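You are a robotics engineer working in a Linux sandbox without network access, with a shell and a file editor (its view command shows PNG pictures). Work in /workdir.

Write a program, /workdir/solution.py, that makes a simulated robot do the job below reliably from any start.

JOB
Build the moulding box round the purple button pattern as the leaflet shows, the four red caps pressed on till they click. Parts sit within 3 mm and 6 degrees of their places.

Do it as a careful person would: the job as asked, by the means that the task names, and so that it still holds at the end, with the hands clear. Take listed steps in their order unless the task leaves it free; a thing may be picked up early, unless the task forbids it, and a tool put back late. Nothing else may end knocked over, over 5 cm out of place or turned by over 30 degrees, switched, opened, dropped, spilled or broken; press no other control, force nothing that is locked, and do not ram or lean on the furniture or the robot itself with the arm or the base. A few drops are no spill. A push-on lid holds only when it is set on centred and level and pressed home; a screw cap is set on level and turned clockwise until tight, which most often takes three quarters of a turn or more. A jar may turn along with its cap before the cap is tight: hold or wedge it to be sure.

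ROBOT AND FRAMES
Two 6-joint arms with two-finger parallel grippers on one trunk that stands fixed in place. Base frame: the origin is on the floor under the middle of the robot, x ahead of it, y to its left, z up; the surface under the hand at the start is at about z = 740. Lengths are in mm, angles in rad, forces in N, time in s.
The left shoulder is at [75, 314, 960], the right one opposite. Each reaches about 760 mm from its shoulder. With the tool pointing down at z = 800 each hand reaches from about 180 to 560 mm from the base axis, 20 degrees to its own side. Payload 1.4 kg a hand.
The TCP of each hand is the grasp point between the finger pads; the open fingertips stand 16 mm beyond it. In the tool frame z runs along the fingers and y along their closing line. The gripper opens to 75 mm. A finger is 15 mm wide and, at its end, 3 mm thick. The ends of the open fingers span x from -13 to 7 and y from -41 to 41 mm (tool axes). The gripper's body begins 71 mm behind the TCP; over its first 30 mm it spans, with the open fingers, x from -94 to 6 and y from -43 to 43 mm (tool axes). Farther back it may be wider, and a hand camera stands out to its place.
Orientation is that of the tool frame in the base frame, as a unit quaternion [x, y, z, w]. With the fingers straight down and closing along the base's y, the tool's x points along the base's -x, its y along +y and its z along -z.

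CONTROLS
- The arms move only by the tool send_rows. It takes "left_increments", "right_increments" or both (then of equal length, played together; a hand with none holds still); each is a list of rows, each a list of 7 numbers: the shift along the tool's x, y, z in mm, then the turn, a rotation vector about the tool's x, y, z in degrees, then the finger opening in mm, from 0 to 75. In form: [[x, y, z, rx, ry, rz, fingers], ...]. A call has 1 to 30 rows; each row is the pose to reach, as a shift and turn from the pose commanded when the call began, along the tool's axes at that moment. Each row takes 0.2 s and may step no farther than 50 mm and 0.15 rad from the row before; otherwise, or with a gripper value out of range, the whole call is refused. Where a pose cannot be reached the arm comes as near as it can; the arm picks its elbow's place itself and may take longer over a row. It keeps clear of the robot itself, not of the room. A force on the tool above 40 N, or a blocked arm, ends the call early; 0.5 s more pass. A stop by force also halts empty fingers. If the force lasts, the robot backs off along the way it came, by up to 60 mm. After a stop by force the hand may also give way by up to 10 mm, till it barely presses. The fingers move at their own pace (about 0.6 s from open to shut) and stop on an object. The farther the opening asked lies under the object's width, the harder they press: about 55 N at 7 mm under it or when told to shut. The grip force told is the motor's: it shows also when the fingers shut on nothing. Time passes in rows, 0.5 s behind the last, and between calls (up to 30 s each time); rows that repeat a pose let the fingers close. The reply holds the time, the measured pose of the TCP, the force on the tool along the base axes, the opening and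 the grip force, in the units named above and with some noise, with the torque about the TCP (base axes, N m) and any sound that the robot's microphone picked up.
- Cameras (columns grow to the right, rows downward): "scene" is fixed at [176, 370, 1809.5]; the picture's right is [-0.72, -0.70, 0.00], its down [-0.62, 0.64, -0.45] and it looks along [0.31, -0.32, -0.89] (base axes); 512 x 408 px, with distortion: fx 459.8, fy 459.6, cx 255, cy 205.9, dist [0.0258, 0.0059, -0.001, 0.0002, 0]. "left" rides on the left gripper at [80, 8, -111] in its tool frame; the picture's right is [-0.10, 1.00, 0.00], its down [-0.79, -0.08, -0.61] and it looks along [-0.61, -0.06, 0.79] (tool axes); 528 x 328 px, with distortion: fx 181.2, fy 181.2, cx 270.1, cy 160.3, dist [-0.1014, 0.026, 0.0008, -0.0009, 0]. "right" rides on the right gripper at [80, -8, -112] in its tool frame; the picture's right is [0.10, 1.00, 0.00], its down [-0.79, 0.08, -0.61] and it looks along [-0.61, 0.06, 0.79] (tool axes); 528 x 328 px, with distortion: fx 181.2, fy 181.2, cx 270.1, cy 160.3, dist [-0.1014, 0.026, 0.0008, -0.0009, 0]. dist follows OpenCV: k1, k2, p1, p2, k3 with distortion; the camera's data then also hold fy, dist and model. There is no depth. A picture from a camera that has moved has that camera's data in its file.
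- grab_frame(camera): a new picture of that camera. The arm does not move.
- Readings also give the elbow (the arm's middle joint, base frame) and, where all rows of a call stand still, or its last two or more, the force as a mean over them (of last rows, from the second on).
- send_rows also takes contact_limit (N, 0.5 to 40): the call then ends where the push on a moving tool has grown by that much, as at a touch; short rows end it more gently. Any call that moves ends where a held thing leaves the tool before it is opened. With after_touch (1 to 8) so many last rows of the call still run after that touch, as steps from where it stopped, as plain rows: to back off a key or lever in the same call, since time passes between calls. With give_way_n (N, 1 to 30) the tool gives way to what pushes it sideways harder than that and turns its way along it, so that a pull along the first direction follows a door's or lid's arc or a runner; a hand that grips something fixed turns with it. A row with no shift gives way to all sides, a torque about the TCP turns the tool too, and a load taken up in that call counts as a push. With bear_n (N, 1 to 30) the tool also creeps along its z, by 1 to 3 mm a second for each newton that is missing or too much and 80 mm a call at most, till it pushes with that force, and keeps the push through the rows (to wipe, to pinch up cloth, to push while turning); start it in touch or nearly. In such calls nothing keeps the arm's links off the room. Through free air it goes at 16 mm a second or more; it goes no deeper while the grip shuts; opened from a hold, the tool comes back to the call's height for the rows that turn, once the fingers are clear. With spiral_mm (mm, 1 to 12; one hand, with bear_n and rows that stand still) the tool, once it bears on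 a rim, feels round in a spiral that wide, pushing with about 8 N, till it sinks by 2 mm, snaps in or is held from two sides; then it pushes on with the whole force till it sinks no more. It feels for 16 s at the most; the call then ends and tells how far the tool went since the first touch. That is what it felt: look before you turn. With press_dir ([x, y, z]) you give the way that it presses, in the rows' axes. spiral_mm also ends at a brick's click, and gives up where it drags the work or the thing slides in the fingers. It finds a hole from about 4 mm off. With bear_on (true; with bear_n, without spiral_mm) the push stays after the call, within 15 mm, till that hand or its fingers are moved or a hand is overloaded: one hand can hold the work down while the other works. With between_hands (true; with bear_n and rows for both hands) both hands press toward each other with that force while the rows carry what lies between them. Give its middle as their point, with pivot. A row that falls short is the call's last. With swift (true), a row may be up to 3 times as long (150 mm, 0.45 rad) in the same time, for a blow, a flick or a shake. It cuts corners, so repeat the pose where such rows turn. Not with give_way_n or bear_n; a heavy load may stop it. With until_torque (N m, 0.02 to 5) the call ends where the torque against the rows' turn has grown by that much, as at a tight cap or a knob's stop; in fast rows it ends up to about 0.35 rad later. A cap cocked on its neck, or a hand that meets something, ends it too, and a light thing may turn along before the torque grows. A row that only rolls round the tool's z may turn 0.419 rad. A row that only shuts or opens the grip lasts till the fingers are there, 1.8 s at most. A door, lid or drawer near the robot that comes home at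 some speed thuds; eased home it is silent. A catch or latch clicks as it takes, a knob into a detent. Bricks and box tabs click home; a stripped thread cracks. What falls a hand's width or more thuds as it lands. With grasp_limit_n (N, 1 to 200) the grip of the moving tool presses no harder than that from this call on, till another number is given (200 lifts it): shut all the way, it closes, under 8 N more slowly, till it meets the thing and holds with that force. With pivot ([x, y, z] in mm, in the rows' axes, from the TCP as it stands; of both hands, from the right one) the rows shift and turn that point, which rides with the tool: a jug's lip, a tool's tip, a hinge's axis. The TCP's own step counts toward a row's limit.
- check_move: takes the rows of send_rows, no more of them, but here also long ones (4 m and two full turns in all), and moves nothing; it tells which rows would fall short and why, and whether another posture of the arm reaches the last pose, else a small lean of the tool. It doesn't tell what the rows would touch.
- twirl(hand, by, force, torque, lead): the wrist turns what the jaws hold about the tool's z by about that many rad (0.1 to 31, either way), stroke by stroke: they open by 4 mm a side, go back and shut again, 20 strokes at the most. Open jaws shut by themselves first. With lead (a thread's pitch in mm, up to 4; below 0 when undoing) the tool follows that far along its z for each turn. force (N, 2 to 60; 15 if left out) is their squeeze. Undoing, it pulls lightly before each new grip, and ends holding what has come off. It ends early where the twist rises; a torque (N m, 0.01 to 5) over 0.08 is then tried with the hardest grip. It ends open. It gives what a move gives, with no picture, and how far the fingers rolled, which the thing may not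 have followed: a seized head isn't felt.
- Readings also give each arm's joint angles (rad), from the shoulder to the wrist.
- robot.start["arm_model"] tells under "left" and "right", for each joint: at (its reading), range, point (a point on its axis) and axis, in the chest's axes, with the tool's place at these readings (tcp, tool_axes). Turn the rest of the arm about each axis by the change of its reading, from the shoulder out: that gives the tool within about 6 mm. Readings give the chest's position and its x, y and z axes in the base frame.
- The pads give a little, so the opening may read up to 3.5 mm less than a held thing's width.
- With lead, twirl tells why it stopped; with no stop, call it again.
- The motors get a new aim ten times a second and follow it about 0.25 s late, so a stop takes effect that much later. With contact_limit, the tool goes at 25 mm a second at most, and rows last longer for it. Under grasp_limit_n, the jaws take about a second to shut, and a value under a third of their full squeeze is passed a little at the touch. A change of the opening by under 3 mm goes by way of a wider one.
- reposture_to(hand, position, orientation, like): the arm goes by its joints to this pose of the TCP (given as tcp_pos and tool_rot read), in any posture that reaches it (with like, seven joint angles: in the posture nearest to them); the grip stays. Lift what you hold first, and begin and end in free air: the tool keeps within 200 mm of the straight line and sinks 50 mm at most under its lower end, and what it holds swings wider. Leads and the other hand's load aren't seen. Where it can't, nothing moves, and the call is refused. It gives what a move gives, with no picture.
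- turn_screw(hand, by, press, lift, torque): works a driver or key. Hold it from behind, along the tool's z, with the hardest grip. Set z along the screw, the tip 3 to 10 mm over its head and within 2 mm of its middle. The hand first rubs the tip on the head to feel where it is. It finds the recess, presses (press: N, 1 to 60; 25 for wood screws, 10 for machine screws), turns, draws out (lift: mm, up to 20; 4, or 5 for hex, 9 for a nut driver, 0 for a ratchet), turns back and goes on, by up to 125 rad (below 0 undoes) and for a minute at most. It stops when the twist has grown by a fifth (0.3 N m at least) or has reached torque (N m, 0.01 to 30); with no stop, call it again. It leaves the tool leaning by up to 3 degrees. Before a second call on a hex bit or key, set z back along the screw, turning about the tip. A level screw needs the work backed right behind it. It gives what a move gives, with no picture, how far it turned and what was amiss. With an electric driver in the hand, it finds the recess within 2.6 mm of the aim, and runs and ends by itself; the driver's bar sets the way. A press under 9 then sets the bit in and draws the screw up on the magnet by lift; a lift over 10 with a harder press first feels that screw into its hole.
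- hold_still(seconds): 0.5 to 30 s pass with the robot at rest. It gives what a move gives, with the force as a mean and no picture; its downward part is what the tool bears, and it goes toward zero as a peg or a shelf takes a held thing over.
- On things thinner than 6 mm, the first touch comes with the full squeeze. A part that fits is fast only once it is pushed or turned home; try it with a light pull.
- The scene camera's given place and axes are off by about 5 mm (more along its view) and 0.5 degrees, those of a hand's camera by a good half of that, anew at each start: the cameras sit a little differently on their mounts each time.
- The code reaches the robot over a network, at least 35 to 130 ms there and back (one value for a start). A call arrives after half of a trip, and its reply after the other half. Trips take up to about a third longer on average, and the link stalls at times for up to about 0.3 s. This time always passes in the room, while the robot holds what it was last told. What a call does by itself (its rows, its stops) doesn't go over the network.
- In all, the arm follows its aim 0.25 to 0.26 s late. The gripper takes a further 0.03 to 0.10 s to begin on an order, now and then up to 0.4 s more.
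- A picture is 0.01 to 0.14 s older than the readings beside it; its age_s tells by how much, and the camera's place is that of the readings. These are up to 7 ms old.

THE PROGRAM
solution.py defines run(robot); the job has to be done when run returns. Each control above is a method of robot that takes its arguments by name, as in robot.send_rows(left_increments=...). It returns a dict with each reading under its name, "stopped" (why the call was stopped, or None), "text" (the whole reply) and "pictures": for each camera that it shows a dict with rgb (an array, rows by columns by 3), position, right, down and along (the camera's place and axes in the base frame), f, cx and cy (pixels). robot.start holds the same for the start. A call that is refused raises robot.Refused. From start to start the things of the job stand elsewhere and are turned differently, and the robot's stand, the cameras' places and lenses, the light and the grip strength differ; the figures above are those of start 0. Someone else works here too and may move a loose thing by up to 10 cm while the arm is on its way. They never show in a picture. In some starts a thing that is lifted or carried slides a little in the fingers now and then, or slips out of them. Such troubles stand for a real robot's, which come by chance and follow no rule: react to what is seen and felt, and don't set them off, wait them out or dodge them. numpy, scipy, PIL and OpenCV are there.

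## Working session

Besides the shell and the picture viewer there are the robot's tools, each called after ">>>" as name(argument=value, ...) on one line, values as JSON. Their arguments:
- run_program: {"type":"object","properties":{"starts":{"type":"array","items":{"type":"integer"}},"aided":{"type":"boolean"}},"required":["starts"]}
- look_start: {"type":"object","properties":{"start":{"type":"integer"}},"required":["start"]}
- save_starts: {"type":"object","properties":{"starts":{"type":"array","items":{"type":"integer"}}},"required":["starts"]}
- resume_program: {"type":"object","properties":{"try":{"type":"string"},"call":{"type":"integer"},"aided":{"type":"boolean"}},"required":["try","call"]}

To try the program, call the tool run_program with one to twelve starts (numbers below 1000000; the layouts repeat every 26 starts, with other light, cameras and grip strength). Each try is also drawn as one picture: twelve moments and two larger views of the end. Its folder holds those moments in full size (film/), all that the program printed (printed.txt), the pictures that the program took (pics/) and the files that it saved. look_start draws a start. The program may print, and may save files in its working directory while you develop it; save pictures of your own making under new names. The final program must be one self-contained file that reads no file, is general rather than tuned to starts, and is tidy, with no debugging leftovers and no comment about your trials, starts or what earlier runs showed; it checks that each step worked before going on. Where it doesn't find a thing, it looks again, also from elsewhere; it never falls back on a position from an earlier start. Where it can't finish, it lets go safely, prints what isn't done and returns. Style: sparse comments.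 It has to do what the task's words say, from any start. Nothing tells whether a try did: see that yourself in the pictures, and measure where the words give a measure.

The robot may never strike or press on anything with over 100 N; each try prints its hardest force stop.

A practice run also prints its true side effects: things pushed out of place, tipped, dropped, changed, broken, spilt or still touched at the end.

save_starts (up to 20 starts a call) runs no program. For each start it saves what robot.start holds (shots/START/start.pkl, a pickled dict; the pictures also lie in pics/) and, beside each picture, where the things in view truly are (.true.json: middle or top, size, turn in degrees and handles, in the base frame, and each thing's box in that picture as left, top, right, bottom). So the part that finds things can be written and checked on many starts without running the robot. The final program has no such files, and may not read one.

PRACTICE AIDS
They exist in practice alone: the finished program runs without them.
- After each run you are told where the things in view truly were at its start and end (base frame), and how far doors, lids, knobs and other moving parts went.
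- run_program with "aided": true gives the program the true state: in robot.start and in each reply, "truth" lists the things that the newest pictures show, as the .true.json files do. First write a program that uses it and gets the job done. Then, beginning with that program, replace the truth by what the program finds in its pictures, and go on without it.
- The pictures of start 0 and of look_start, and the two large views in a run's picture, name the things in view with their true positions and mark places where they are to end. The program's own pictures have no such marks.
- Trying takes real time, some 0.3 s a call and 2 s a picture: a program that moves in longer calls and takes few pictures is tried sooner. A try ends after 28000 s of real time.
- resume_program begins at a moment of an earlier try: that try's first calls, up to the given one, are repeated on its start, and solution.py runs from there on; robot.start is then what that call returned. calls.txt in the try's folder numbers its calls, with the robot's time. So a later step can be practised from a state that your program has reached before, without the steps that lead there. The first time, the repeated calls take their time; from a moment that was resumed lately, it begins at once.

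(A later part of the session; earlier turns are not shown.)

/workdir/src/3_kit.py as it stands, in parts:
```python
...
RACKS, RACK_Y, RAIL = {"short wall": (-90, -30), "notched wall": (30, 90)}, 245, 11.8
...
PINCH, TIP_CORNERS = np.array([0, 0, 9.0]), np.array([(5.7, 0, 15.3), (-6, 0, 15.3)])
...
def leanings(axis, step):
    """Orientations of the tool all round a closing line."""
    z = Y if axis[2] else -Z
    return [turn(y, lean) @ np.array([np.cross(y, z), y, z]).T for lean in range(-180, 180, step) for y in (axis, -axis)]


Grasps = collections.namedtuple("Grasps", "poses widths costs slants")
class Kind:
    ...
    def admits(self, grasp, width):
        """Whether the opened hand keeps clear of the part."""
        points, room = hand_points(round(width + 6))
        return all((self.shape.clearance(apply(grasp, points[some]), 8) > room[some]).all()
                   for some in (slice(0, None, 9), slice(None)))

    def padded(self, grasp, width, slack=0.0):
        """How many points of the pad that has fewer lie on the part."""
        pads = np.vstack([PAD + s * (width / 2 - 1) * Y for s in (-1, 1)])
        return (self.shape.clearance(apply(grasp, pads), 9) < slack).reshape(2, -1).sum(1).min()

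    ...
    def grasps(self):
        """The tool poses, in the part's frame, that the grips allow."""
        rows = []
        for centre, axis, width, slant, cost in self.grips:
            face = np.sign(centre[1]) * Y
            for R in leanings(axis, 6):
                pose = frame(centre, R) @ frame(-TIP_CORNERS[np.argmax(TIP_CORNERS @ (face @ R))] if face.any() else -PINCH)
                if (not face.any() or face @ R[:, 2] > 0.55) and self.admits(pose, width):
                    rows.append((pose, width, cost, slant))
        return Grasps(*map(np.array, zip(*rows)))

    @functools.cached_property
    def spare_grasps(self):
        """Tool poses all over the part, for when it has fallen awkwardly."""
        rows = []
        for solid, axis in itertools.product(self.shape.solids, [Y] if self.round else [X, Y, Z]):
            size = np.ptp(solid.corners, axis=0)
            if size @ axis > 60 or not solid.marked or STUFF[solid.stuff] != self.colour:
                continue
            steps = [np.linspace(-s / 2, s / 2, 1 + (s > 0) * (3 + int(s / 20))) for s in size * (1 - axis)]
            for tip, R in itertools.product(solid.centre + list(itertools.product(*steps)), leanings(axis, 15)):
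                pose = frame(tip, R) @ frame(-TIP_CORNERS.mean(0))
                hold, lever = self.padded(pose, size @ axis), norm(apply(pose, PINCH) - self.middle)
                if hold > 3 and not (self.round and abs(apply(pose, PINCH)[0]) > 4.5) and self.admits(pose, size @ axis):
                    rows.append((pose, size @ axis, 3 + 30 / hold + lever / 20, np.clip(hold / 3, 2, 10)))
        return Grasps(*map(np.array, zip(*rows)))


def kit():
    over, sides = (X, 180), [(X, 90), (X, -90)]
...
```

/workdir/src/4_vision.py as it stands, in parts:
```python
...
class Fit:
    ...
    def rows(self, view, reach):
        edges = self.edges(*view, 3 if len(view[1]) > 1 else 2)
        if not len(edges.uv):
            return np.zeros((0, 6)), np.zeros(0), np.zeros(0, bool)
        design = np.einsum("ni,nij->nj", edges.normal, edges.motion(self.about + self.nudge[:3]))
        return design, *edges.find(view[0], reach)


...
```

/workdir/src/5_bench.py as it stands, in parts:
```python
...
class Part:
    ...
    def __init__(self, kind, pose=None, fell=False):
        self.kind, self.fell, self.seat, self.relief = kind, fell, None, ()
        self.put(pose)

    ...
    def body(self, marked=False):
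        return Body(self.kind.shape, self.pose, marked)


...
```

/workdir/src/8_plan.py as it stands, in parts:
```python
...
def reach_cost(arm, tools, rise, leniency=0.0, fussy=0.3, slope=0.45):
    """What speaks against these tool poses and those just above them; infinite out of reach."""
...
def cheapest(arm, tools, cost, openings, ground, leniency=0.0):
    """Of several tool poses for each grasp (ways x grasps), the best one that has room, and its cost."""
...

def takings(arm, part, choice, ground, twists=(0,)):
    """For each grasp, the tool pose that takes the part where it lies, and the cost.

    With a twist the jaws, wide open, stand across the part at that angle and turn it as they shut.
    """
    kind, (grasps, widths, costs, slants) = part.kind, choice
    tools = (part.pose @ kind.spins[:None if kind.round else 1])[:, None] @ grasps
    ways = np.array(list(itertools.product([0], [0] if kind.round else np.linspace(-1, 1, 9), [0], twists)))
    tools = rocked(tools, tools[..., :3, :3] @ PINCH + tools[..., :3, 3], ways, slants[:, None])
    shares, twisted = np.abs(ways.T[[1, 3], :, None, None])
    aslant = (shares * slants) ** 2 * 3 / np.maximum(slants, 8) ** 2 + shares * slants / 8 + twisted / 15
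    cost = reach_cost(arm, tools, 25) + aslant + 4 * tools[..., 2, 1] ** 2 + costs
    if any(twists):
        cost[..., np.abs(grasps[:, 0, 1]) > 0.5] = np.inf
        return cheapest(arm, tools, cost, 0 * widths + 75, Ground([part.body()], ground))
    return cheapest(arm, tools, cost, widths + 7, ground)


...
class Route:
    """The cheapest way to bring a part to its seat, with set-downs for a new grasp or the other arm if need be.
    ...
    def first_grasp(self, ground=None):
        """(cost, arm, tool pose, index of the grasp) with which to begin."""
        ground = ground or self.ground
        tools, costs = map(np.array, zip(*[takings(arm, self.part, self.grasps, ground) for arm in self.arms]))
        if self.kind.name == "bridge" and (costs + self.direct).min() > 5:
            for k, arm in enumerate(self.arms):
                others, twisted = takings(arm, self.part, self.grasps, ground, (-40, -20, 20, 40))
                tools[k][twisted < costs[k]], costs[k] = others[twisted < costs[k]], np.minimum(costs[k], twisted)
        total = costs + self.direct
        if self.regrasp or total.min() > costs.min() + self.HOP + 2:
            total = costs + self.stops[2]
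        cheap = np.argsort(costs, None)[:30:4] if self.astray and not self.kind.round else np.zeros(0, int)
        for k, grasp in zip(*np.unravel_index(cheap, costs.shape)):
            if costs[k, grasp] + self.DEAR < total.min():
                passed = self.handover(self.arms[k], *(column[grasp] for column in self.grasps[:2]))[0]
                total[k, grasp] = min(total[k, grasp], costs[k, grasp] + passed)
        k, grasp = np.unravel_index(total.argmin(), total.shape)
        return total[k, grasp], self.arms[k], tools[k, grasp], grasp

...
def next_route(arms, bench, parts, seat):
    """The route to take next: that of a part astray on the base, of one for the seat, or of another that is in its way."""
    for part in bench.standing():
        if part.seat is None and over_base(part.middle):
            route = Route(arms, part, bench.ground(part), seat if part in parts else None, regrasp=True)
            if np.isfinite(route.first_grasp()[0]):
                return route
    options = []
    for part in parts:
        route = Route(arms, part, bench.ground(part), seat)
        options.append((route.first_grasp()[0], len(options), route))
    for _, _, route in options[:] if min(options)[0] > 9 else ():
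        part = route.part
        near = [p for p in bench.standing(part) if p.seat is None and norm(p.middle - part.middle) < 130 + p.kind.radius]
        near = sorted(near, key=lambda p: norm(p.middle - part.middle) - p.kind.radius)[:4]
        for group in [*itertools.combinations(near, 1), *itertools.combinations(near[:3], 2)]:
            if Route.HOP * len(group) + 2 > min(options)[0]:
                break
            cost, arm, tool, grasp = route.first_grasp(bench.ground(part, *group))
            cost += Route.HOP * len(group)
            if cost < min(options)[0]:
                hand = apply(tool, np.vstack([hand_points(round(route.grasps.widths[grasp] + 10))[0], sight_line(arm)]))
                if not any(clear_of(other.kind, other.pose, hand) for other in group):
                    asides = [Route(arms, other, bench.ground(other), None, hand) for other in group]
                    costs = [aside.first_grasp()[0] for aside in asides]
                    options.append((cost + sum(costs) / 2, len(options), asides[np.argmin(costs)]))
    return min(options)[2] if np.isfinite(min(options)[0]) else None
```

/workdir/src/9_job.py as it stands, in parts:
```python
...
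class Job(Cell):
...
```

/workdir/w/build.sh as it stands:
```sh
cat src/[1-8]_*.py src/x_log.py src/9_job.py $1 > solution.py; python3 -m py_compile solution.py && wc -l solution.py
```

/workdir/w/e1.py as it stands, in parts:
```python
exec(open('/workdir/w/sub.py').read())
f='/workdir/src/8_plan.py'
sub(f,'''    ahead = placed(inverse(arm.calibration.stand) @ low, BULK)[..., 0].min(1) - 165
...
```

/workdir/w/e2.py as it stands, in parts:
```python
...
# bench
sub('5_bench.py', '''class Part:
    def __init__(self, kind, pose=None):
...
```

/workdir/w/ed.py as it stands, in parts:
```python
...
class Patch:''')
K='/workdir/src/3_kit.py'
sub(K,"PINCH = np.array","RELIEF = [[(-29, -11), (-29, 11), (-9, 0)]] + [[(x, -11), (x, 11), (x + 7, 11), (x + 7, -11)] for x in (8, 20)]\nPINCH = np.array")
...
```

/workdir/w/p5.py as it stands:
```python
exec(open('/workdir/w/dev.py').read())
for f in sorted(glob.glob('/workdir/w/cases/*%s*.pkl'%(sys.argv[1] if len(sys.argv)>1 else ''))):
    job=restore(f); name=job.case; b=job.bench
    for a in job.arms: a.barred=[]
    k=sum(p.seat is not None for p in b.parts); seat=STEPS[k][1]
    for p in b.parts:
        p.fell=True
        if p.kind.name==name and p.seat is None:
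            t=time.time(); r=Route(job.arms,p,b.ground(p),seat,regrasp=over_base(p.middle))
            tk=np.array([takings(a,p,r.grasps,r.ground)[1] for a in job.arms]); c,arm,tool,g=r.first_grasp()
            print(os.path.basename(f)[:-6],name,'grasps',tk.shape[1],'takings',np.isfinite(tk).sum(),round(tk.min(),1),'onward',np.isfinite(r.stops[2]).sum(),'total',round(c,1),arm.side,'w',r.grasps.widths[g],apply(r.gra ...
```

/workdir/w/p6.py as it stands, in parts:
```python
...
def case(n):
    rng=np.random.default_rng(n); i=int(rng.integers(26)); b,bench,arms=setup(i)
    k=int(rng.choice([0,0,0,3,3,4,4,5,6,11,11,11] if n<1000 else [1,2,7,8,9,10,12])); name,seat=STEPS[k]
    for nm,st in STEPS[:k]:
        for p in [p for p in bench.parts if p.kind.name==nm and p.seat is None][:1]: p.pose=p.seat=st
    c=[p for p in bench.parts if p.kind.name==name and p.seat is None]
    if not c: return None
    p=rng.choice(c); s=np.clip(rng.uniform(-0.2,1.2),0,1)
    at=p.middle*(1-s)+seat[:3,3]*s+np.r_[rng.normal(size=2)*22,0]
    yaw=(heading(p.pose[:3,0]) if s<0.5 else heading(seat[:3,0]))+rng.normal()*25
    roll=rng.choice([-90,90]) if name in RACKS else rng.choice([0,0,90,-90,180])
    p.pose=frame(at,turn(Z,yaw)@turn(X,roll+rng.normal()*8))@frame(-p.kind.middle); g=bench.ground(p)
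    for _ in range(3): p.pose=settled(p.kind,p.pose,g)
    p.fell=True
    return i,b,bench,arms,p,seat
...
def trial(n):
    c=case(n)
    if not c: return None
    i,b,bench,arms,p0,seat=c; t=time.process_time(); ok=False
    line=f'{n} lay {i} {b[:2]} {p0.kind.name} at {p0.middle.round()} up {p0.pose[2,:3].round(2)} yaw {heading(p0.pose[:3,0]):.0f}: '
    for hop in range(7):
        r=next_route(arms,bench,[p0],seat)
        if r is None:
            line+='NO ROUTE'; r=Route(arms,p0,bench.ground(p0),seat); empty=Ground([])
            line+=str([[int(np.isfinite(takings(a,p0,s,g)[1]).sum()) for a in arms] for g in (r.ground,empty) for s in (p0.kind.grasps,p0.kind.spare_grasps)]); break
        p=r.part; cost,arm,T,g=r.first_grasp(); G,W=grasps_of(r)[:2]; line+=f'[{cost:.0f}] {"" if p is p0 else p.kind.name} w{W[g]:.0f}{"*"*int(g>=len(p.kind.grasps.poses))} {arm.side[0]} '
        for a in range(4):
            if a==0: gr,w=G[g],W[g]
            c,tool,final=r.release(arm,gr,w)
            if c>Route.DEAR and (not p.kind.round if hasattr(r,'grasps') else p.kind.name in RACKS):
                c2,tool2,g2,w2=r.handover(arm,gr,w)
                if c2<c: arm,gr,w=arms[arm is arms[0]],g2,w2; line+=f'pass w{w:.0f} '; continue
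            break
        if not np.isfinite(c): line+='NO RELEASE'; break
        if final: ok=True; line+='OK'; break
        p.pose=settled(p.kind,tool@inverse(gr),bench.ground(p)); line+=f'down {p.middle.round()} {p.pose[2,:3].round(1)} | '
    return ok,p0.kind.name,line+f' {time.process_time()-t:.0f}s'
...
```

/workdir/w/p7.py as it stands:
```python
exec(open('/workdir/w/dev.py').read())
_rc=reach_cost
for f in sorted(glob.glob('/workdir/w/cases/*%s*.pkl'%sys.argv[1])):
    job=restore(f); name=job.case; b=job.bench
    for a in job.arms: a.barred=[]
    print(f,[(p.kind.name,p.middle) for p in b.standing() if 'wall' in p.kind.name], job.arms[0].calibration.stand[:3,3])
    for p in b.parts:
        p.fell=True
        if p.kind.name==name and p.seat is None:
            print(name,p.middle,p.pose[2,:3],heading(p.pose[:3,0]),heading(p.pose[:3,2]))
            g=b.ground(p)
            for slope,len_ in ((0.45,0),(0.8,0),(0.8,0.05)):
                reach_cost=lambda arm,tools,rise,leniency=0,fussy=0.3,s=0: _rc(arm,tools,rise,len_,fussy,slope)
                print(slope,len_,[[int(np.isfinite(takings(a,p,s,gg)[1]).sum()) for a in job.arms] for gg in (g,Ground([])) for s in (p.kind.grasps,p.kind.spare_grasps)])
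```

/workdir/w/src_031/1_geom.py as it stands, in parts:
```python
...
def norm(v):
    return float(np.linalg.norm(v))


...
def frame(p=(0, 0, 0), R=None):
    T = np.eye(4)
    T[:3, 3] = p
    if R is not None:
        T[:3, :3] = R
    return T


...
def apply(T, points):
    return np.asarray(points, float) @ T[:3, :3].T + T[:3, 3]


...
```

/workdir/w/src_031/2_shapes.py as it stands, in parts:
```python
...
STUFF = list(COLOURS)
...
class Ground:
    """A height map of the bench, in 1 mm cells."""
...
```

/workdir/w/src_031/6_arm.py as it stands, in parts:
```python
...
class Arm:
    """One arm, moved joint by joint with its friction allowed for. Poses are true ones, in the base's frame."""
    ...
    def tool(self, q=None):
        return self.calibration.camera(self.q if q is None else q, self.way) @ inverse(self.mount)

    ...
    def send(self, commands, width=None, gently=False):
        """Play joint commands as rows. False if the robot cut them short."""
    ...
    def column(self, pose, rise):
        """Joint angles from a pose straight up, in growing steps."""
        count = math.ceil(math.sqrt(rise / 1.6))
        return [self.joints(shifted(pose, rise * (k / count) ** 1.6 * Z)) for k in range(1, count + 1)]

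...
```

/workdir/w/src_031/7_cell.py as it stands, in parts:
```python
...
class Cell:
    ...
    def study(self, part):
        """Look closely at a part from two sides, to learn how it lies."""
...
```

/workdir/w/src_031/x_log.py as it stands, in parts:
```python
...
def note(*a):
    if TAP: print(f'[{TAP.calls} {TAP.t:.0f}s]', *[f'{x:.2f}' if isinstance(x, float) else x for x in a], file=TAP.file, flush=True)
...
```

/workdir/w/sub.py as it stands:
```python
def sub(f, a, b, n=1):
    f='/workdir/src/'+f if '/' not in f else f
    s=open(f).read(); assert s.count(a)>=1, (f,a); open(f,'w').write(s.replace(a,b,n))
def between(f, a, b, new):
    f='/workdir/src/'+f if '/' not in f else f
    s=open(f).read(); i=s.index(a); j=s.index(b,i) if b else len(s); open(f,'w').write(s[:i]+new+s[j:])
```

```bash
cd /workdir; python3 - <<'E'
exec(open('w/sub.py').read())
between('3_kit.py','''            size = np.ptp(solid.corners''','''        return Grasps(*map(np.array, zip(*rows)))


def kit''','''            size = np.ptp(solid.corners, axis=0)
            width = size @ axis
            if width > 60 or not solid.marked or STUFF[solid.stuff] != self.colour:
                continue
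            steps = [np.linspace(-s / 2, s / 2, 1 + (s > 0) * (2 + int(s / 20))) for s in size * (1 - axis)]
            for spot, R, depth in itertools.product(itertools.product(*steps), leanings(axis, 15), (1, 7)):
                pose = frame(solid.centre + spot, R) @ frame(depth * Z - TIP_CORNERS.mean(0))
                hold, pinch = self.padded(pose, width), apply(pose, PINCH)
                if hold > 3 and not (self.round and abs(pinch[0]) > 4.5) and self.admits(pose, width):
                    play = sum(3 * (self.padded(pose @ frame(-back * Z), width) > 3) for back in (3, 6, 9))
                    slant = np.clip(math.degrees(2 * play / width), 2, 20)
                    rows.append((pose, width, 3 + 30 / hold + norm(pinch - self.middle) / 20, slant))
''')
sub('8_plan.py','def takings(arm, part, choice, ground, twists=(0,)):','def takings(arm, part, choice, ground, twists=(0,)):')
sub('8_plan.py','''        return cheapest(arm, tools, cost, 0 * widths + 75, Ground([part.body()], ground))
    return cheapest(arm, tools, cost, widths + 7, ground)''','''        return cheapest(arm, tools, cost, 0 * widths + 75, Ground([part.body()], ground), part.leniency / 2)
    return cheapest(arm, tools, cost, widths + 7, ground, part.leniency)''')
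sub('8_plan.py','cost = reach_cost(arm, tools, 25) + aslant','cost = reach_cost(arm, tools, 25, part.leniency / 100) + aslant')
sub('8_plan.py','''        if self.kind.name == "bridge" and (costs + self.direct).min() > 5:''','''        if (self.kind.name == "bridge" or self.part.fell and not self.kind.round) and (costs + self.direct).min() > 5:''')
sub('5_bench.py','''self.kind, self.fell, self.seat, self.relief = kind, fell, None, ()''','''self.kind, self.fell, self.seat, self.relief = kind, fell, None, ()
        self.leniency = 0.0  # mm of their usual room that the fingers may do without to get at it''')
sub('9_job.py','''                    for part in parts:
                        self.study(part)''','''                    for part in parts:
                        part.leniency = min(part.leniency + part.sure, 4)
                        self.study(part)''')
sub('/workdir/w/p6.py','''        r=next_route(arms,bench,[p0],seat)
''','''        for p0.leniency in (0,2,4):
            r=next_route(arms,bench,[p0],seat)
            if r: break
        line+='L%d '%p0.leniency*(p0.leniency>0)
''')
sub('/workdir/w/p6.py','''if n<1000 else''','''if n<500 else [3,3,4,4,5,6] if n<1000 else''')
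sub('/workdir/w/p6.py','''    roll=rng''','''    if 500<=n<1000: at=p.middle+np.r_[rng.uniform(-45,45),rng.uniform(-50,40),0]; yaw=90+rng.normal()*5
    roll=rng''')
E
export OMP_NUM_THREADS=1 OPENBLAS_NUM_THREADS=1; python3 w/p5.py;  time python3 w/p6.py "[8,53,69,87,90,126,128,130,143,187]+list(range(500,530))" v | cut -c1-220
```

```text
8 lay 18 [615. -70.] notched wall at [ 28. 134.  21.] up [ 0.23  0.96 -0.18] yaw -100: [34]  w48 l pass w46 OK 9s
53 lay 19 [565.  80.] pattern at [ -8. -37.  49.] up [ 0.43 -0.15  0.89] yaw -112: [19]  w54 l down [-110. -205.    8.] [-0.  0.  1.] | [4]  w54 l OK 3s
69 lay 1 [615.  80.] notched wall at [72. 91. 34.] up [-0.51  0.86 -0.  ] yaw 49: [45]  w48* l pass w6 down [-110. -265.   23.] [-0.  0.  1.] | [5]  w6 l OK 10s
87 lay 16 [565.  80.] notched wall at [-27.  59.  45.] up [-0.18 -0.75  0.64] yaw 76: [39]  w48* r pass w46 down [ 30. 245.  23.] [0. 0. 1.] | [3]  w6 l OK 5s
90 lay 17 [565.  80.] notched wall at [ 53. 109.  19.] up [-0.25  0.97  0.  ] yaw 88: [37]  w48 l pass w46 OK 10s
126 lay 7 [515.  30.] pattern at [-14.  51.  49.] up [-0.3  -0.61  0.73] yaw -80: [23]  w54* l down [ -50. -220.    8.] [0. 0. 1.] | [3]  w54 l OK 2s
128 lay 18 [615. -70.] short wall at [ -5. 151.   3.] up [ 0. -1. -0.] yaw -97: [26]  w48 l pass w6 OK 2s
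130 lay 18 [615. -70.] notched wall at [ 74. 250.  11.] up [ 0.    0.95 -0.31] yaw -88: L2 [36]  w41* l pass w6 OK 5s
143 lay 24 [565. -20.] notched wall at [82. 85. 21.] up [-0.06  0.8  -0.59] yaw 95: L4 NO ROUTE[[0, 0], [0, 0], [0, 0], [0, 0]] 6s
187 lay 14 [515. -70.] notched wall at [ 58. 104.  45.] up [-0.56 -0.74  0.38] yaw 103: [25]  w48 l pass w6 OK 3s
500 lay 17 [565.  80.] notched wall at [119. 223.  21.] up [-0.    0.96  0.3 ] yaw 92: [23]  w46 l pass w6 OK 2s
501 lay 23 [565. -20.] short wall at [ 14. 202.  10.] up [ 0.07 -0.98 -0.19] yaw 89: [21]  w48 l pass w6 OK 3s
502 lay 5 [565. -20.] notched wall at [ 69. 250.  37.] up [-0.35 -0.91 -0.23] yaw 85: [26]  w48 l pass w46 OK 19s
503 lay 6 [615.  80.] notched wall at [ 59. 269.  15.] up [ 0. -1. -0.] yaw 86: [27]  w46 l pass w46 OK 3s
504 lay 22 [565. 130.] notched wall at [ 63. 280.  13.] up [-0.15 -0.99 -0.05] yaw 90: [4] notched wall w46 l down [ 90. 335.  23.] [0. 0. 1.] | [39]  w48 l pass w46 OK 13s
505 lay 21 [565.  80.] short wall at [-29. 202.   9.] up [ 0.13 -0.99  0.  ] yaw 86: [29]  w48 l pass w6 OK 6s
506 lay 15 [465.  30.] notched wall at [ 74. 215.  32.] up [ 0.37 -0.89 -0.28] yaw 97: [21]  w48 l pass w6 OK 9s
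507 lay 18 [615. -70.] notched wall at [ 36. 211.  12.] up [ 0.13 -0.99  0.06] yaw 94: [32]  w46 l pass w46 OK 6s
508 lay 13 [515. -70.] short wall at [-27. 279.   8.] up [-0.12 -0.99  0.  ] yaw 87: [18]  w48 l pass w6 OK 3s
509 lay 25 [565. -20.] notched wall at [ 60. 206.  14.] up [ 0.15 -0.99 -0.06] yaw 84: [23]  w48 l pass w6 OK 4s
510 lay 6 [615.  80.] notched wall at [ 46. 210.  11.] up [ 0.    0.95 -0.31] yaw 89: L4 [39]  w46 l pass w6 OK 8s
511 lay 19 [565.  80.] short wall at [-24. 203.   9.] up [ 0.13 -0.99 -0.  ] yaw 90: [29]  w48 l pass w6 OK 5s
512 lay 8 [565. 130.] notched wall at [125. 239.  17.] up [-0.11  0.94  0.33] yaw 85: [45]  w46 l down [-110.  170.    3.] [0. 1. 0.] | [36]  w48 l pass w46 OK 13s
513 lay 25 [565. -20.] notched wall at [107. 203.  11.] up [ 0.01 -0.93  0.36] yaw 89: [26]  w46 l pass w6 OK 3s
514 lay 23 [565. -20.] short wall at [-67. 209.   8.] up [0.12 0.99 0.  ] yaw 94: [19]  w48 l pass w6 OK 3s
515 lay 3 [515. -70.] notched wall at [120. 283.   9.] up [-0.   -0.97  0.26] yaw 98: [28]  w46 l pass w6 OK 2s
516 lay 5 [565. -20.] notched wall at [ 59. 260.  15.] up [-0.  1.  0.] yaw 92: [2] notched wall w46 l down [ 30. 200.  23.] [0. 0. 1.] | [25]  w48 l pass w46 OK 14s
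517 lay 15 [465.  30.] short wall at [ -6. 196.   9.] up [ 0.13 -0.99  0.  ] yaw 93: [19]  w48 l pass w6 OK 4s
518 lay 6 [615.  80.] notched wall at [124. 240.  17.] up [0.   0.74 0.67] yaw 94: [8] short wall w6 l down [-30. 185.  24.] [-0.  0.  1.] | [42]  w46 l pass w6 down [-110. -220.   23.] [0. 0. 1.] | [6]  w46 l OK 12s
519 lay 17 [565.  80.] notched wall at [ 25. 199.  12.] up [ 0.14 -0.99 -0.  ] yaw 82: [29]  w48 l pass w46 OK 19s
520 lay 7 [515.  30.] notched wall at [107. 221.  12.] up [-0.   -0.91  0.41] yaw 90: [25]  w46 l pass w6 OK 5s
521 lay 3 [515. -70.] short wall at [-71. 201.  10.] up [ 0.03 -0.96  0.27] yaw 90: [22]  w48 l pass w6 OK 4s
522 lay 11 [465. -20.] notched wall at [ 45. 208.  12.] up [ 0.09  0.99 -0.14] yaw 89: [21]  w48 l pass w6 OK 8s
523 lay 7 [515.  30.] notched wall at [ 72. 268.  11.] up [-0.01  0.97  0.23] yaw 87: [27]  w48 l pass w46 OK 9s
524 lay 2 [515.  30.] notched wall at [ 47. 205.  11.] up [ 0.04  0.97 -0.24] yaw 94: [36]  w48* l pass w6 OK 8s
525 lay 18 [615. -70.] short wall at [-34. 253.   3.] up [-0. -1.  0.] yaw 104: [21]  w48 l pass w6 OK 3s
526 lay 14 [515. -70.] notched wall at [ 79. 201.  12.] up [ 0.09 -0.98 -0.15] yaw 95: [18]  w48 l pass w6 OK 6s
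527 lay 23 [565. -20.] notched wall at [100. 279.  12.] up [-0.01 -0.92  0.38] yaw 98: [23]  w46 l pass w6 OK 2s
528 lay 0 [515.  30.] short wall at [-32. 225.   8.] up [ 0.12  0.99 -0.  ] yaw 95: [20]  w48 l pass w6 OK 3s
529 lay 4 [565. -20.] notched wall at [ 82. 252.  14.] up [-0.02 -0.97 -0.23] yaw 84: [3] notched wall w46 l down [ 30. 320.  23.] [ 0. -0.  1.] | [28]  w48 l pass w46 OK 20s
pattern 2 / 2; cone 0 / 0; notched wall 27 / 28; short wall 10 / 10; cap 0 / 0; bridge 0 / 0; pin 0 / 0; Traceback (most recent call last):
  File "/workdir/w/p5.py", line 9, in <module>
    t=time.time(); r=Route(job.arms,p,b.ground(p),seat,regrasp=over_base(p.middle))
                     ~~~~~^^^^^^^^^^^^^^^^^^^^^^^^^^^^^^^^^^^^^^^^^^^^^^^^^^^^^^^^^
  File "/workdir/src/8_plan.py", line 177, in __init__
    costs = np.min([takings(arm, part, spare, ground)[1] for arm in arms], axis=0)
                    ~~~~~~~^^^^^^^^^^^^^^^^^^^^^^^^^^
  File "/workdir/src/8_plan.py", line 89, in takings
    cost = reach_cost(arm, tools, 25, part.leniency / 100) + aslant + 4 * tools[..., 2, 1] ** 2 + costs
                                      ^^^^^^^^^^^^^
AttributeError: 'Part' object has no attribute 'leniency'

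real	2m48.397s
user	4m53.236s
sys	0m3.139s
```

```bash
cd /workdir; sed -i 's/p.fell=True/p.fell=True; p.leniency=float(os.environ.get("L",0))/' w/p5.py w/p7.py; cat > w/d5.py <<'E'


_follow, _fill, _release, TOSS = Arm.follow, Job.fill, Route.release, {}
def _fill2(self, name, seat):
    if 'rng' not in TOSS:
        TOSS['rng'] = np.random.default_rng(int(self.robot.start['pictures']['left']['rgb'].sum()) + SALT)
    TOSS['on'] = COUNTS.get(name, 0)
    if name in SKIP: return
    for again in (1, 0):
        n = TOSS['on']
        try: return _fill(self, name, seat)
        except Trouble:
            if n - TOSS['on'] < 2 or not again: raise
def _release2(self, *a):
    out = _release(self, *a); TOSS['final'] = out[2]; return out
def _follow2(self, path, width=None, gently=False, rest=False):
    if self.held and TOSS.get('on') and TOSS.get('final') and len(path) > 10 and not gently:
        TOSS['on'] -= 1; TOSS['final'] = False; rng = TOSS['rng']
        k = int(len(path) * rng.uniform(0.1, 1.0))
        note('TOSS', self.held.kind.name, k, len(path))
        _follow(self, path[:k])
        if self.held.kind.name not in RACKS and rng.random() < 0.5:
            _follow(self, self.column(self.tool(), max(165 - self.tool()[2, 3], 5)))
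            _follow(self, np.linspace(self.q, np.clip(self.q + [0, 0, 0, -rng.uniform(0.6, 1.4), 0, rng.uniform(-1.5, 1.5)], self.kin.low + 0.2, self.kin.high - 0.2), 12)[1:])
        self.send([self.command], self.held_width + 18)
        _follow(self, self.column(self.tool(), 15))
        raise Dropped
    return _follow(self, path, width, gently, rest)
Arm.follow, Job.fill, Route.release, Job.inspect = _follow2, _fill2, _release2, lambda self: None
BUDGET, SALT, COUNTS, SKIP = 1100, 1, {'pattern': 2, 'notched wall': 1, 'bridge': 2}, ('cone', 'cap', 'pin')
E
L=4 python3 w/p5.py; cat w/ts.py; sh w/build.sh w/d5.py
```

```text
030_start0 cap grasps 480 takings 0 inf onward 448 total inf left w 28.0 [0. 0. 3.] lean 90 1.9 s
030_start0 cap grasps 488 takings 22 4.3 onward 448 total inf left w 28.0 [0. 0. 3.] lean 1 2.1 s
030_start11 cap grasps 528 takings 164 0.8 onward 488 total 14.5 right w 28.0 [0. 0. 3.] lean 54 2.3 s
030_start12 cone grasps 720 takings 0 inf onward 592 total inf left w 16.0 [0. 0. 8.] lean 90 2.8 s
030_start20 bridge grasps 1144 takings 244 4.1 onward 1194 total 27.1 right w 20.4 [61.17  4.47 10.2 ] lean 32 7.6 s
030_start3 bridge grasps 1144 takings 511 0.7 onward 1076 total 19.2 right w 30.0 [ 0.  0. 14.] lean 49 2.0 s
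030_start4 notched wall grasps 1576 takings 0 inf onward 1308 total inf left w 6.0 [-24.   0.  29.] lean 97 8.3 s
030_start4 notched wall grasps 1576 takings 5 7.3 onward 1308 total 29.9 left w 46.5 [39.25  7.15 45.83] lean 28 1.0 s
030_start8 short wall grasps 1816 takings 16 11.3 onward 652 total 41.3 left w 47.5 [-30.78   5.3   23.75] lean 19 3.6 s
import sys,re,glob,itertools
for f in sorted(glob.glob(f'/workdir/runs/{sys.argv[1]}*/trace.txt')):
    cur=None; s=f.split('start')[1].split('/')[0]
    def flush(n,ok):
        if cur: print(s,cur[0],'OK' if ok else 'FAIL',n-cur[1],' '.join(k+(str(c) if (c:=len(list(g)))>1 else '') for k,g in itertools.groupby(cur[2]))[:110])
    for l in open(f):
        m=re.match(r'\[(\d+) ',l)
        if not m: continue
        n=int(m.group(1))
        if 'DROPPED' in l and not cur: cur=[re.sub(r'\.\d*','',l.strip()),n,[]]
        elif cur and ('=====' in l or 'INSPECT' in l): flush(n,1); cur=None
        elif cur:
            for k,v in (('found','f'),('NO ROUTE','N'),('FETCH','F'),('DELIVER True','D'),('DELIVER False','d'),('HANDOVER','H'),('DROPPED','X'),('UNSEATED','U'),('gone','g'),('PECK','p')):
                if k in l: cur[2].append(v)
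    flush(n,0)
2515 solution.py
```

>>> run_program(starts=[0,3,4,8,11,12,15,20], aided=true)

```text
start 0: the program ran to its end; ended at 1024 s after 626 calls; force stops 0; side effects: none; picture: runs/032_start0/film.png
truly, at the start (base frame, mm): purple button pattern middle [369.0, 282.0, 758.0], turned 179.0 degrees; green locating cone middle [517.0, 275.0, 759.0], turned -149.0 degrees; notched mould wall middle [545.0, 275.0, 773.0], turned -90.0 degrees; short mould wall middle [425.0, 275.0, 773.0], turned -90.0 degrees; green locating cone middle [322.0, 135.0, 759.0], turned -106.0 degrees; notched mould wall middle [605.0, 275.0, 773.0], turned -90.0 degrees; short mould wall middle [485.0, 275.0, 773.0], turned -90.0 degrees; grey sprue bridge middle [370.0, -242.0, 759.0], turned -23.0 degrees; yellow sprue pin middle [521.0, -179.0, 784.0], turned -17.0 degrees; red post cap middle [569.0, -320.0, 756.0], turned -137.0 degrees; red post cap middle [323.0, 30.0, 756.0], turned -59.0 degrees; red post cap middle [605.0, -122.0, 756.0], turned -31.0 degrees; red post cap middle [351.0, -27.0, 756.0], turned -139.0 degrees; slotted mould base middle [515.0, 30.0, 786.0], turned -90.0 degrees; mould work board middle [580.0, 30.0, 757.0], turned -90.0 degrees
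truly, at the end (base frame, mm): purple button pattern middle [515.0, 31.0, 773.0], turned -90.0 degrees; green locating cone middle [517.0, 275.0, 759.0], turned -149.0 degrees; notched mould wall middle [567.0, 31.0, 793.0], turned -90.0 degrees; short mould wall middle [515.0, -37.0, 793.0], turned -180.0 degrees; green locating cone middle [322.0, 135.0, 759.0], turned -106.0 degrees; notched mould wall middle [463.0, 30.0, 793.0], turned 90.0 degrees; short mould wall middle [515.0, 99.0, 793.0], turned 0.0 degrees; grey sprue bridge middle [514.0, 30.0, 815.0], turned 90.0 degrees; yellow sprue pin middle [521.0, -179.0, 784.0], turned -17.0 degrees; red post cap middle [569.0, -320.0, 756.0], turned -137.0 degrees; red post cap middle [323.0, 30.0, 756.0], turned -59.0 degrees; red post cap middle [605.0, -122.0, 756.0], turned -31.0 degrees; red post cap middle [351.0, -27.0, 756.0], turned -139.0 degrees
Not done: cone, cone, cap, cap, cap, cap, pin
cpu 120 calls 626

start 3: the program ran to its end; ended at 628 s after 312 calls; force stops 0; side effects: none; picture: runs/032_start3/film.png
truly, at the start (base frame, mm): purple button pattern middle [328.0, -49.0, 758.0], turned -3.0 degrees; green locating cone middle [381.0, 55.0, 759.0], turned 152.0 degrees; notched mould wall middle [545.0, 175.0, 773.0], turned -90.0 degrees; short mould wall middle [425.0, 175.0, 773.0], turned -90.0 degrees; green locating cone middle [606.0, -194.0, 759.0], turned 150.0 degrees; notched mould wall middle [605.0, 175.0, 773.0], turned -90.0 degrees; short mould wall middle [485.0, 175.0, 773.0], turned -90.0 degrees; grey sprue bridge middle [383.0, -427.0, 759.0], turned -114.0 degrees; yellow sprue pin middle [556.0, -327.0, 784.0], turned 97.0 degrees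; red post cap middle [472.0, -216.0, 756.0], turned 95.0 degrees; red post cap middle [387.0, -206.0, 756.0], turned -86.0 degrees; red post cap middle [486.0, -285.0, 756.0], turned 104.0 degrees; red post cap middle [621.0, -320.0, 756.0], turned 98.0 degrees; slotted mould base middle [515.0, -70.0, 786.0], turned -90.0 degrees; mould work board middle [580.0, -70.0, 757.0], turned -90.0 degrees
truly, at the end (base frame, mm): purple button pattern middle [632.0, -117.0, 771.0], turned -86.0 degrees; green locating cone middle [381.0, 55.0, 759.0], turned 152.0 degrees; notched mould wall middle [545.0, 175.0, 773.0], turned -90.0 degrees; short mould wall middle [425.0, 175.0, 773.0], turned -90.0 degrees; green locating cone middle [606.0, -194.0, 759.0], turned 150.0 degrees; notched mould wall middle [603.0, 189.0, 773.0], turned -90.0 degrees; short mould wall middle [485.0, 175.0, 773.0], turned -90.0 degrees; grey sprue bridge middle [383.0, -427.0, 759.0], turned -114.0 degrees; yellow sprue pin middle [556.0, -327.0, 784.0], turned 97.0 degrees; red post cap middle [472.0, -216.0, 756.0], turned 95.0 degrees; red post cap middle [387.0, -206.0, 756.0], turned -86.0 degrees; red post cap middle [486.0, -285.0, 756.0], turned 104.0 degrees; red post cap middle [621.0, -320.0, 756.0], turned 98.0 degrees
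Stopped: the pattern would not go into its place
Not done: pattern, cone, cone, notched wall, notched wall, short wall, short wall, cap, cap, cap, cap, bridge, pin
cpu 106 calls 312

start 4: the program ran to its end; ended at 794 s after 414 calls; force stops 0; side effects: none; picture: runs/032_start4/film.png
truly, at the start (base frame, mm): purple button pattern middle [415.0, -20.0, 758.0], turned -90.0 degrees; green locating cone middle [691.0, 267.0, 759.0], turned -113.0 degrees; notched mould wall middle [595.0, 225.0, 773.0], turned -90.0 degrees; short mould wall middle [475.0, 225.0, 773.0], turned -90.0 degrees; green locating cone middle [423.0, -285.0, 759.0], turned -65.0 degrees; notched mould wall middle [655.0, 225.0, 773.0], turned -90.0 degrees; short mould wall middle [535.0, 225.0, 773.0], turned -90.0 degrees; grey sprue bridge middle [570.0, -308.0, 759.0], turned 111.0 degrees; yellow sprue pin middle [349.0, -53.0, 775.0], turned 152.0 degrees; red post cap middle [706.0, -289.0, 756.0], turned 170.0 degrees; red post cap middle [677.0, -369.0, 756.0], turned -56.0 degrees; red post cap middle [404.0, -198.0, 756.0], turned 138.0 degrees; red post cap middle [427.0, -143.0, 756.0], turned 140.0 degrees; slotted mould base middle [565.0, -20.0, 786.0], turned -90.0 degrees; mould work board middle [630.0, -20.0, 757.0], turned -90.0 degrees
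truly, at the end (base frame, mm): purple button pattern middle [565.0, -20.0, 773.0], turned -90.0 degrees; green locating cone middle [691.0, 267.0, 759.0], turned -113.0 degrees; notched mould wall middle [616.0, 225.0, 760.0], turned -90.0 degrees; short mould wall middle [475.0, 225.0, 773.0], turned -90.0 degrees; green locating cone middle [423.0, -285.0, 759.0], turned -65.0 degrees; notched mould wall middle [617.0, -20.0, 793.0], turned -90.0 degrees; short mould wall middle [535.0, 225.0, 773.0], turned -90.0 degrees; grey sprue bridge middle [570.0, -308.0, 759.0], turned 111.0 degrees; yellow sprue pin middle [349.0, -53.0, 775.0], turned 152.0 degrees; red post cap middle [706.0, -289.0, 756.0], turned 170.0 degrees; red post cap middle [677.0, -369.0, 756.0], turned -56.0 degrees; red post cap middle [404.0, -198.0, 756.0], turned 138.0 degrees; red post cap middle [427.0, -143.0, 756.0], turned 140.0 degrees
Stopped: the notched wall would not go into its place
Not done: cone, cone, notched wall, short wall, short wall, cap, cap, cap, cap, bridge, pin
cpu 130 calls 414

start 8: the program ran to its end; ended at 587 s after 309 calls; force stops 0; side effects: none; picture: runs/032_start8/film.png
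truly, at the start (base frame, mm): purple button pattern middle [413.0, 187.0, 758.0], turned -105.0 degrees; green locating cone middle [406.0, 280.0, 759.0], turned -119.0 degrees; notched mould wall middle [595.0, 375.0, 773.0], turned -90.0 degrees; short mould wall middle [475.0, 375.0, 773.0], turned -90.0 degrees; green locating cone middle [520.0, -231.0, 759.0], turned -63.0 degrees; notched mould wall middle [655.0, 375.0, 773.0], turned -90.0 degrees; short mould wall middle [535.0, 375.0, 773.0], turned -90.0 degrees; grey sprue bridge middle [611.0, -205.0, 756.0], turned 165.0 degrees; yellow sprue pin middle [483.0, -153.0, 784.0], turned 63.0 degrees; red post cap middle [440.0, -34.0, 756.0], turned -153.0 degrees; red post cap middle [452.0, -100.0, 756.0], turned 94.0 degrees; red post cap middle [526.0, -102.0, 756.0], turned 149.0 degrees; red post cap middle [649.0, -16.0, 756.0], turned -99.0 degrees; slotted mould base middle [565.0, 130.0, 786.0], turned -90.0 degrees; mould work board middle [630.0, 130.0, 757.0], turned -90.0 degrees
truly, at the end (base frame, mm): purple button pattern middle [756.0, 456.0, 758.0], turned -127.0 degrees; green locating cone middle [406.0, 280.0, 759.0], turned -119.0 degrees; notched mould wall middle [595.0, 375.0, 773.0], turned -90.0 degrees; short mould wall middle [475.0, 375.0, 773.0], turned -90.0 degrees; green locating cone middle [520.0, -231.0, 759.0], turned -63.0 degrees; notched mould wall middle [656.0, 375.0, 773.0], turned -90.0 degrees; short mould wall middle [535.0, 375.0, 773.0], turned -90.0 degrees; grey sprue bridge middle [611.0, -205.0, 756.0], turned 165.0 degrees; yellow sprue pin middle [483.0, -153.0, 784.0], turned 63.0 degrees; red post cap middle [440.0, -34.0, 756.0], turned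 -153.0 degrees; red post cap middle [452.0, -100.0, 756.0], turned 94.0 degrees; red post cap middle [526.0, -102.0, 756.0], turned 149.0 degrees; red post cap middle [649.0, -16.0, 756.0], turned -99.0 degrees
Stopped: the pattern would not go into its place
Not done: pattern, cone, cone, notched wall, notched wall, short wall, short wall, cap, cap, cap, cap, bridge, pin
cpu 107 calls 309

start 11: the program ran to its end; ended at 946 s after 571 calls; force stops 0; side effects: none; picture: runs/032_start11/film.png
truly, at the start (base frame, mm): purple button pattern middle [315.0, -20.0, 758.0], turned -90.0 degrees; green locating cone middle [253.0, -147.0, 750.0], turned -173.0 degrees; notched mould wall middle [495.0, 225.0, 773.0], turned -90.0 degrees; short mould wall middle [375.0, 225.0, 773.0], turned -90.0 degrees; green locating cone middle [456.0, -215.0, 759.0], turned -134.0 degrees; notched mould wall middle [555.0, 225.0, 773.0], turned -90.0 degrees; short mould wall middle [435.0, 225.0, 773.0], turned -90.0 degrees; grey sprue bridge middle [498.0, -339.0, 757.0], turned 6.0 degrees; yellow sprue pin middle [344.0, -384.0, 784.0], turned -14.0 degrees; red post cap middle [563.0, -188.0, 756.0], turned -64.0 degrees; red post cap middle [390.0, -369.0, 756.0], turned -171.0 degrees; red post cap middle [298.0, -158.0, 756.0], turned -75.0 degrees; red post cap middle [569.0, -329.0, 756.0], turned 80.0 degrees; slotted mould base middle [465.0, -20.0, 786.0], turned -90.0 degrees; mould work board middle [530.0, -20.0, 757.0], turned -90.0 degrees; mould leaflet middle [694.0, -20.0, 882.0], turned -90.0 degrees
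truly, at the end (base frame, mm): purple button pattern middle [465.0, -20.0, 773.0], turned -90.0 degrees; green locating cone middle [253.0, -147.0, 750.0], turned -173.0 degrees; notched mould wall middle [584.0, 22.0, 757.0], turned -91.0 degrees; short mould wall middle [375.0, 225.0, 773.0], turned -90.0 degrees; green locating cone middle [456.0, -215.0, 759.0], turned -134.0 degrees; notched mould wall middle [517.0, -19.0, 793.0], turned 90.0 degrees; short mould wall middle [435.0, 225.0, 773.0], turned -90.0 degrees; grey sprue bridge middle [498.0, -339.0, 757.0], turned 6.0 degrees; yellow sprue pin middle [344.0, -384.0, 784.0], turned -14.0 degrees; red post cap middle [563.0, -188.0, 756.0], turned -64.0 degrees; red post cap middle [390.0, -369.0, 756.0], turned -171.0 degrees; red post cap middle [298.0, -158.0, 756.0], turned -75.0 degrees; red post cap middle [569.0, -329.0, 756.0], turned 80.0 degrees
Stopped: the notched wall would not go into its place
Not done: cone, cone, notched wall, short wall, short wall, cap, cap, cap, cap, bridge, pin
cpu 158 calls 571

start 12: the program ran to its end; ended at 1053 s after 579 calls; force stops 0; side effects: none; picture: runs/032_start12/film.png
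truly, at the start (base frame, mm): purple button pattern middle [407.0, 87.0, 758.0], turned 61.0 degrees; green locating cone middle [453.0, -59.0, 759.0], turned -56.0 degrees; notched mould wall middle [595.0, 325.0, 773.0], turned -90.0 degrees; short mould wall middle [475.0, 325.0, 773.0], turned -90.0 degrees; green locating cone middle [480.0, -187.0, 759.0], turned -169.0 degrees; notched mould wall middle [655.0, 325.0, 773.0], turned -90.0 degrees; short mould wall middle [535.0, 325.0, 773.0], turned -90.0 degrees; grey sprue bridge middle [696.0, -244.0, 757.0], turned 7.0 degrees; yellow sprue pin middle [374.0, -144.0, 757.0], turned -75.0 degrees; red post cap middle [376.0, -59.0, 756.0], turned -70.0 degrees; red post cap middle [582.0, -324.0, 747.0], turned -51.0 degrees; red post cap middle [663.0, -74.0, 756.0], turned -104.0 degrees; red post cap middle [556.0, -226.0, 756.0], turned 72.0 degrees
truly, at the end (base frame, mm): purple button pattern middle [565.0, 80.0, 773.0], turned -90.0 degrees; green locating cone middle [453.0, -59.0, 759.0], turned -56.0 degrees; notched mould wall middle [676.0, 81.0, 752.0], turned -90.0 degrees; short mould wall middle [475.0, 325.0, 773.0], turned -90.0 degrees; green locating cone middle [480.0, -187.0, 759.0], turned -170.0 degrees; notched mould wall middle [617.0, 80.0, 793.0], turned -90.0 degrees; short mould wall middle [535.0, 325.0, 773.0], turned -90.0 degrees; grey sprue bridge middle [696.0, -244.0, 757.0], turned 7.0 degrees; yellow sprue pin middle [374.0, -144.0, 757.0], turned -75.0 degrees; red post cap middle [376.0, -59.0, 756.0], turned -70.0 degrees; red post cap middle [582.0, -324.0, 747.0], turned -51.0 degrees; red post cap middle [686.0, -58.0, 756.0], turned -82.0 degrees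; red post cap middle [556.0, -226.0, 756.0], turned 72.0 degrees
Stopped: the notched wall would not go into its place
Not done: cone, cone, notched wall, short wall, short wall, cap, cap, cap, cap, bridge, pin
cpu 189 calls 579

start 15: the program ran to its end; ended at 768 s after 366 calls; force stops 0; side effects: none; picture: runs/032_start15/film.png
truly, at the start (base frame, mm): purple button pattern middle [286.0, 188.0, 758.0], turned -63.0 degrees; green locating cone middle [313.0, 39.0, 759.0], turned 147.0 degrees; notched mould wall middle [495.0, 275.0, 773.0], turned -90.0 degrees; short mould wall middle [375.0, 275.0, 773.0], turned -90.0 degrees; green locating cone middle [407.0, 165.0, 759.0], turned -157.0 degrees; notched mould wall middle [555.0, 275.0, 773.0], turned -90.0 degrees; short mould wall middle [435.0, 275.0, 773.0], turned -90.0 degrees; grey sprue bridge middle [295.0, -83.0, 759.0], turned 155.0 degrees; yellow sprue pin middle [520.0, -291.0, 784.0], turned -97.0 degrees; red post cap middle [413.0, -116.0, 756.0], turned -172.0 degrees; red post cap middle [468.0, -286.0, 756.0], turned 177.0 degrees; red post cap middle [441.0, -234.0, 756.0], turned 18.0 degrees; red post cap middle [481.0, -346.0, 753.0], turned -22.0 degrees; slotted mould base middle [465.0, 30.0, 786.0], turned -90.0 degrees; mould work board middle [530.0, 30.0, 757.0], turned -90.0 degrees
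truly, at the end (base frame, mm): purple button pattern middle [590.0, 19.0, 787.0], turned -47.0 degrees; green locating cone middle [313.0, 39.0, 759.0], turned 147.0 degrees; notched mould wall middle [495.0, 275.0, 773.0], turned -90.0 degrees; short mould wall middle [375.0, 275.0, 773.0], turned -90.0 degrees; green locating cone middle [407.0, 165.0, 759.0], turned -157.0 degrees; notched mould wall middle [555.0, 275.0, 773.0], turned -90.0 degrees; short mould wall middle [435.0, 275.0, 773.0], turned -90.0 degrees; grey sprue bridge middle [295.0, -83.0, 759.0], turned 155.0 degrees; yellow sprue pin middle [520.0, -291.0, 784.0], turned -96.0 degrees; red post cap middle [413.0, -116.0, 756.0], turned -172.0 degrees; red post cap middle [468.0, -286.0, 756.0], turned 177.0 degrees; red post cap middle [441.0, -234.0, 756.0], turned 18.0 degrees; red post cap middle [481.0, -346.0, 753.0], turned -22.0 degrees
Stopped: the pattern would not go into its place
Not done: pattern, cone, cone, notched wall, notched wall, short wall, short wall, cap, cap, cap, cap, bridge, pin
cpu 107 calls 366

start 20: the program ran to its end; ended at 1291 s after 815 calls; force stops 0; side effects: none; picture: runs/032_start20/film.png
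truly, at the start (base frame, mm): purple button pattern middle [346.0, 66.0, 758.0], turned -63.0 degrees; green locating cone middle [361.0, 295.0, 759.0], turned 103.0 degrees; notched mould wall middle [545.0, 225.0, 773.0], turned -90.0 degrees; short mould wall middle [425.0, 225.0, 773.0], turned -90.0 degrees; green locating cone middle [618.0, -252.0, 759.0], turned 124.0 degrees; notched mould wall middle [605.0, 225.0, 773.0], turned -90.0 degrees; short mould wall middle [485.0, 225.0, 773.0], turned -90.0 degrees; grey sprue bridge middle [633.0, -331.0, 759.0], turned 117.0 degrees; yellow sprue pin middle [466.0, -387.0, 784.0], turned 1.0 degrees; red post cap middle [591.0, -184.0, 756.0], turned 129.0 degrees; red post cap middle [305.0, -158.0, 752.0], turned -56.0 degrees; red post cap middle [306.0, -240.0, 752.0], turned 59.0 degrees; red post cap middle [434.0, -153.0, 756.0], turned 10.0 degrees
truly, at the end (base frame, mm): purple button pattern middle [515.0, -20.0, 773.0], turned -89.0 degrees; green locating cone middle [361.0, 295.0, 759.0], turned 103.0 degrees; notched mould wall middle [463.0, -21.0, 793.0], turned 90.0 degrees; short mould wall middle [516.0, -88.0, 793.0], turned 0.0 degrees; green locating cone middle [618.0, -252.0, 759.0], turned 124.0 degrees; notched mould wall middle [567.0, -20.0, 793.0], turned -90.0 degrees; short mould wall middle [514.0, 48.0, 793.0], turned 0.0 degrees; grey sprue bridge middle [514.0, -21.0, 815.0], turned -90.0 degrees; yellow sprue pin middle [466.0, -387.0, 784.0], turned 1.0 degrees; red post cap middle [591.0, -184.0, 756.0], turned 129.0 degrees; red post cap middle [305.0, -158.0, 752.0], turned -56.0 degrees; red post cap middle [305.0, -240.0, 752.0], turned 60.0 degrees; red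 post cap middle [434.0, -153.0, 756.0], turned 10.0 degrees
Not done: cone, cone, cap, cap, cap, cap, pin
cpu 174 calls 815
```

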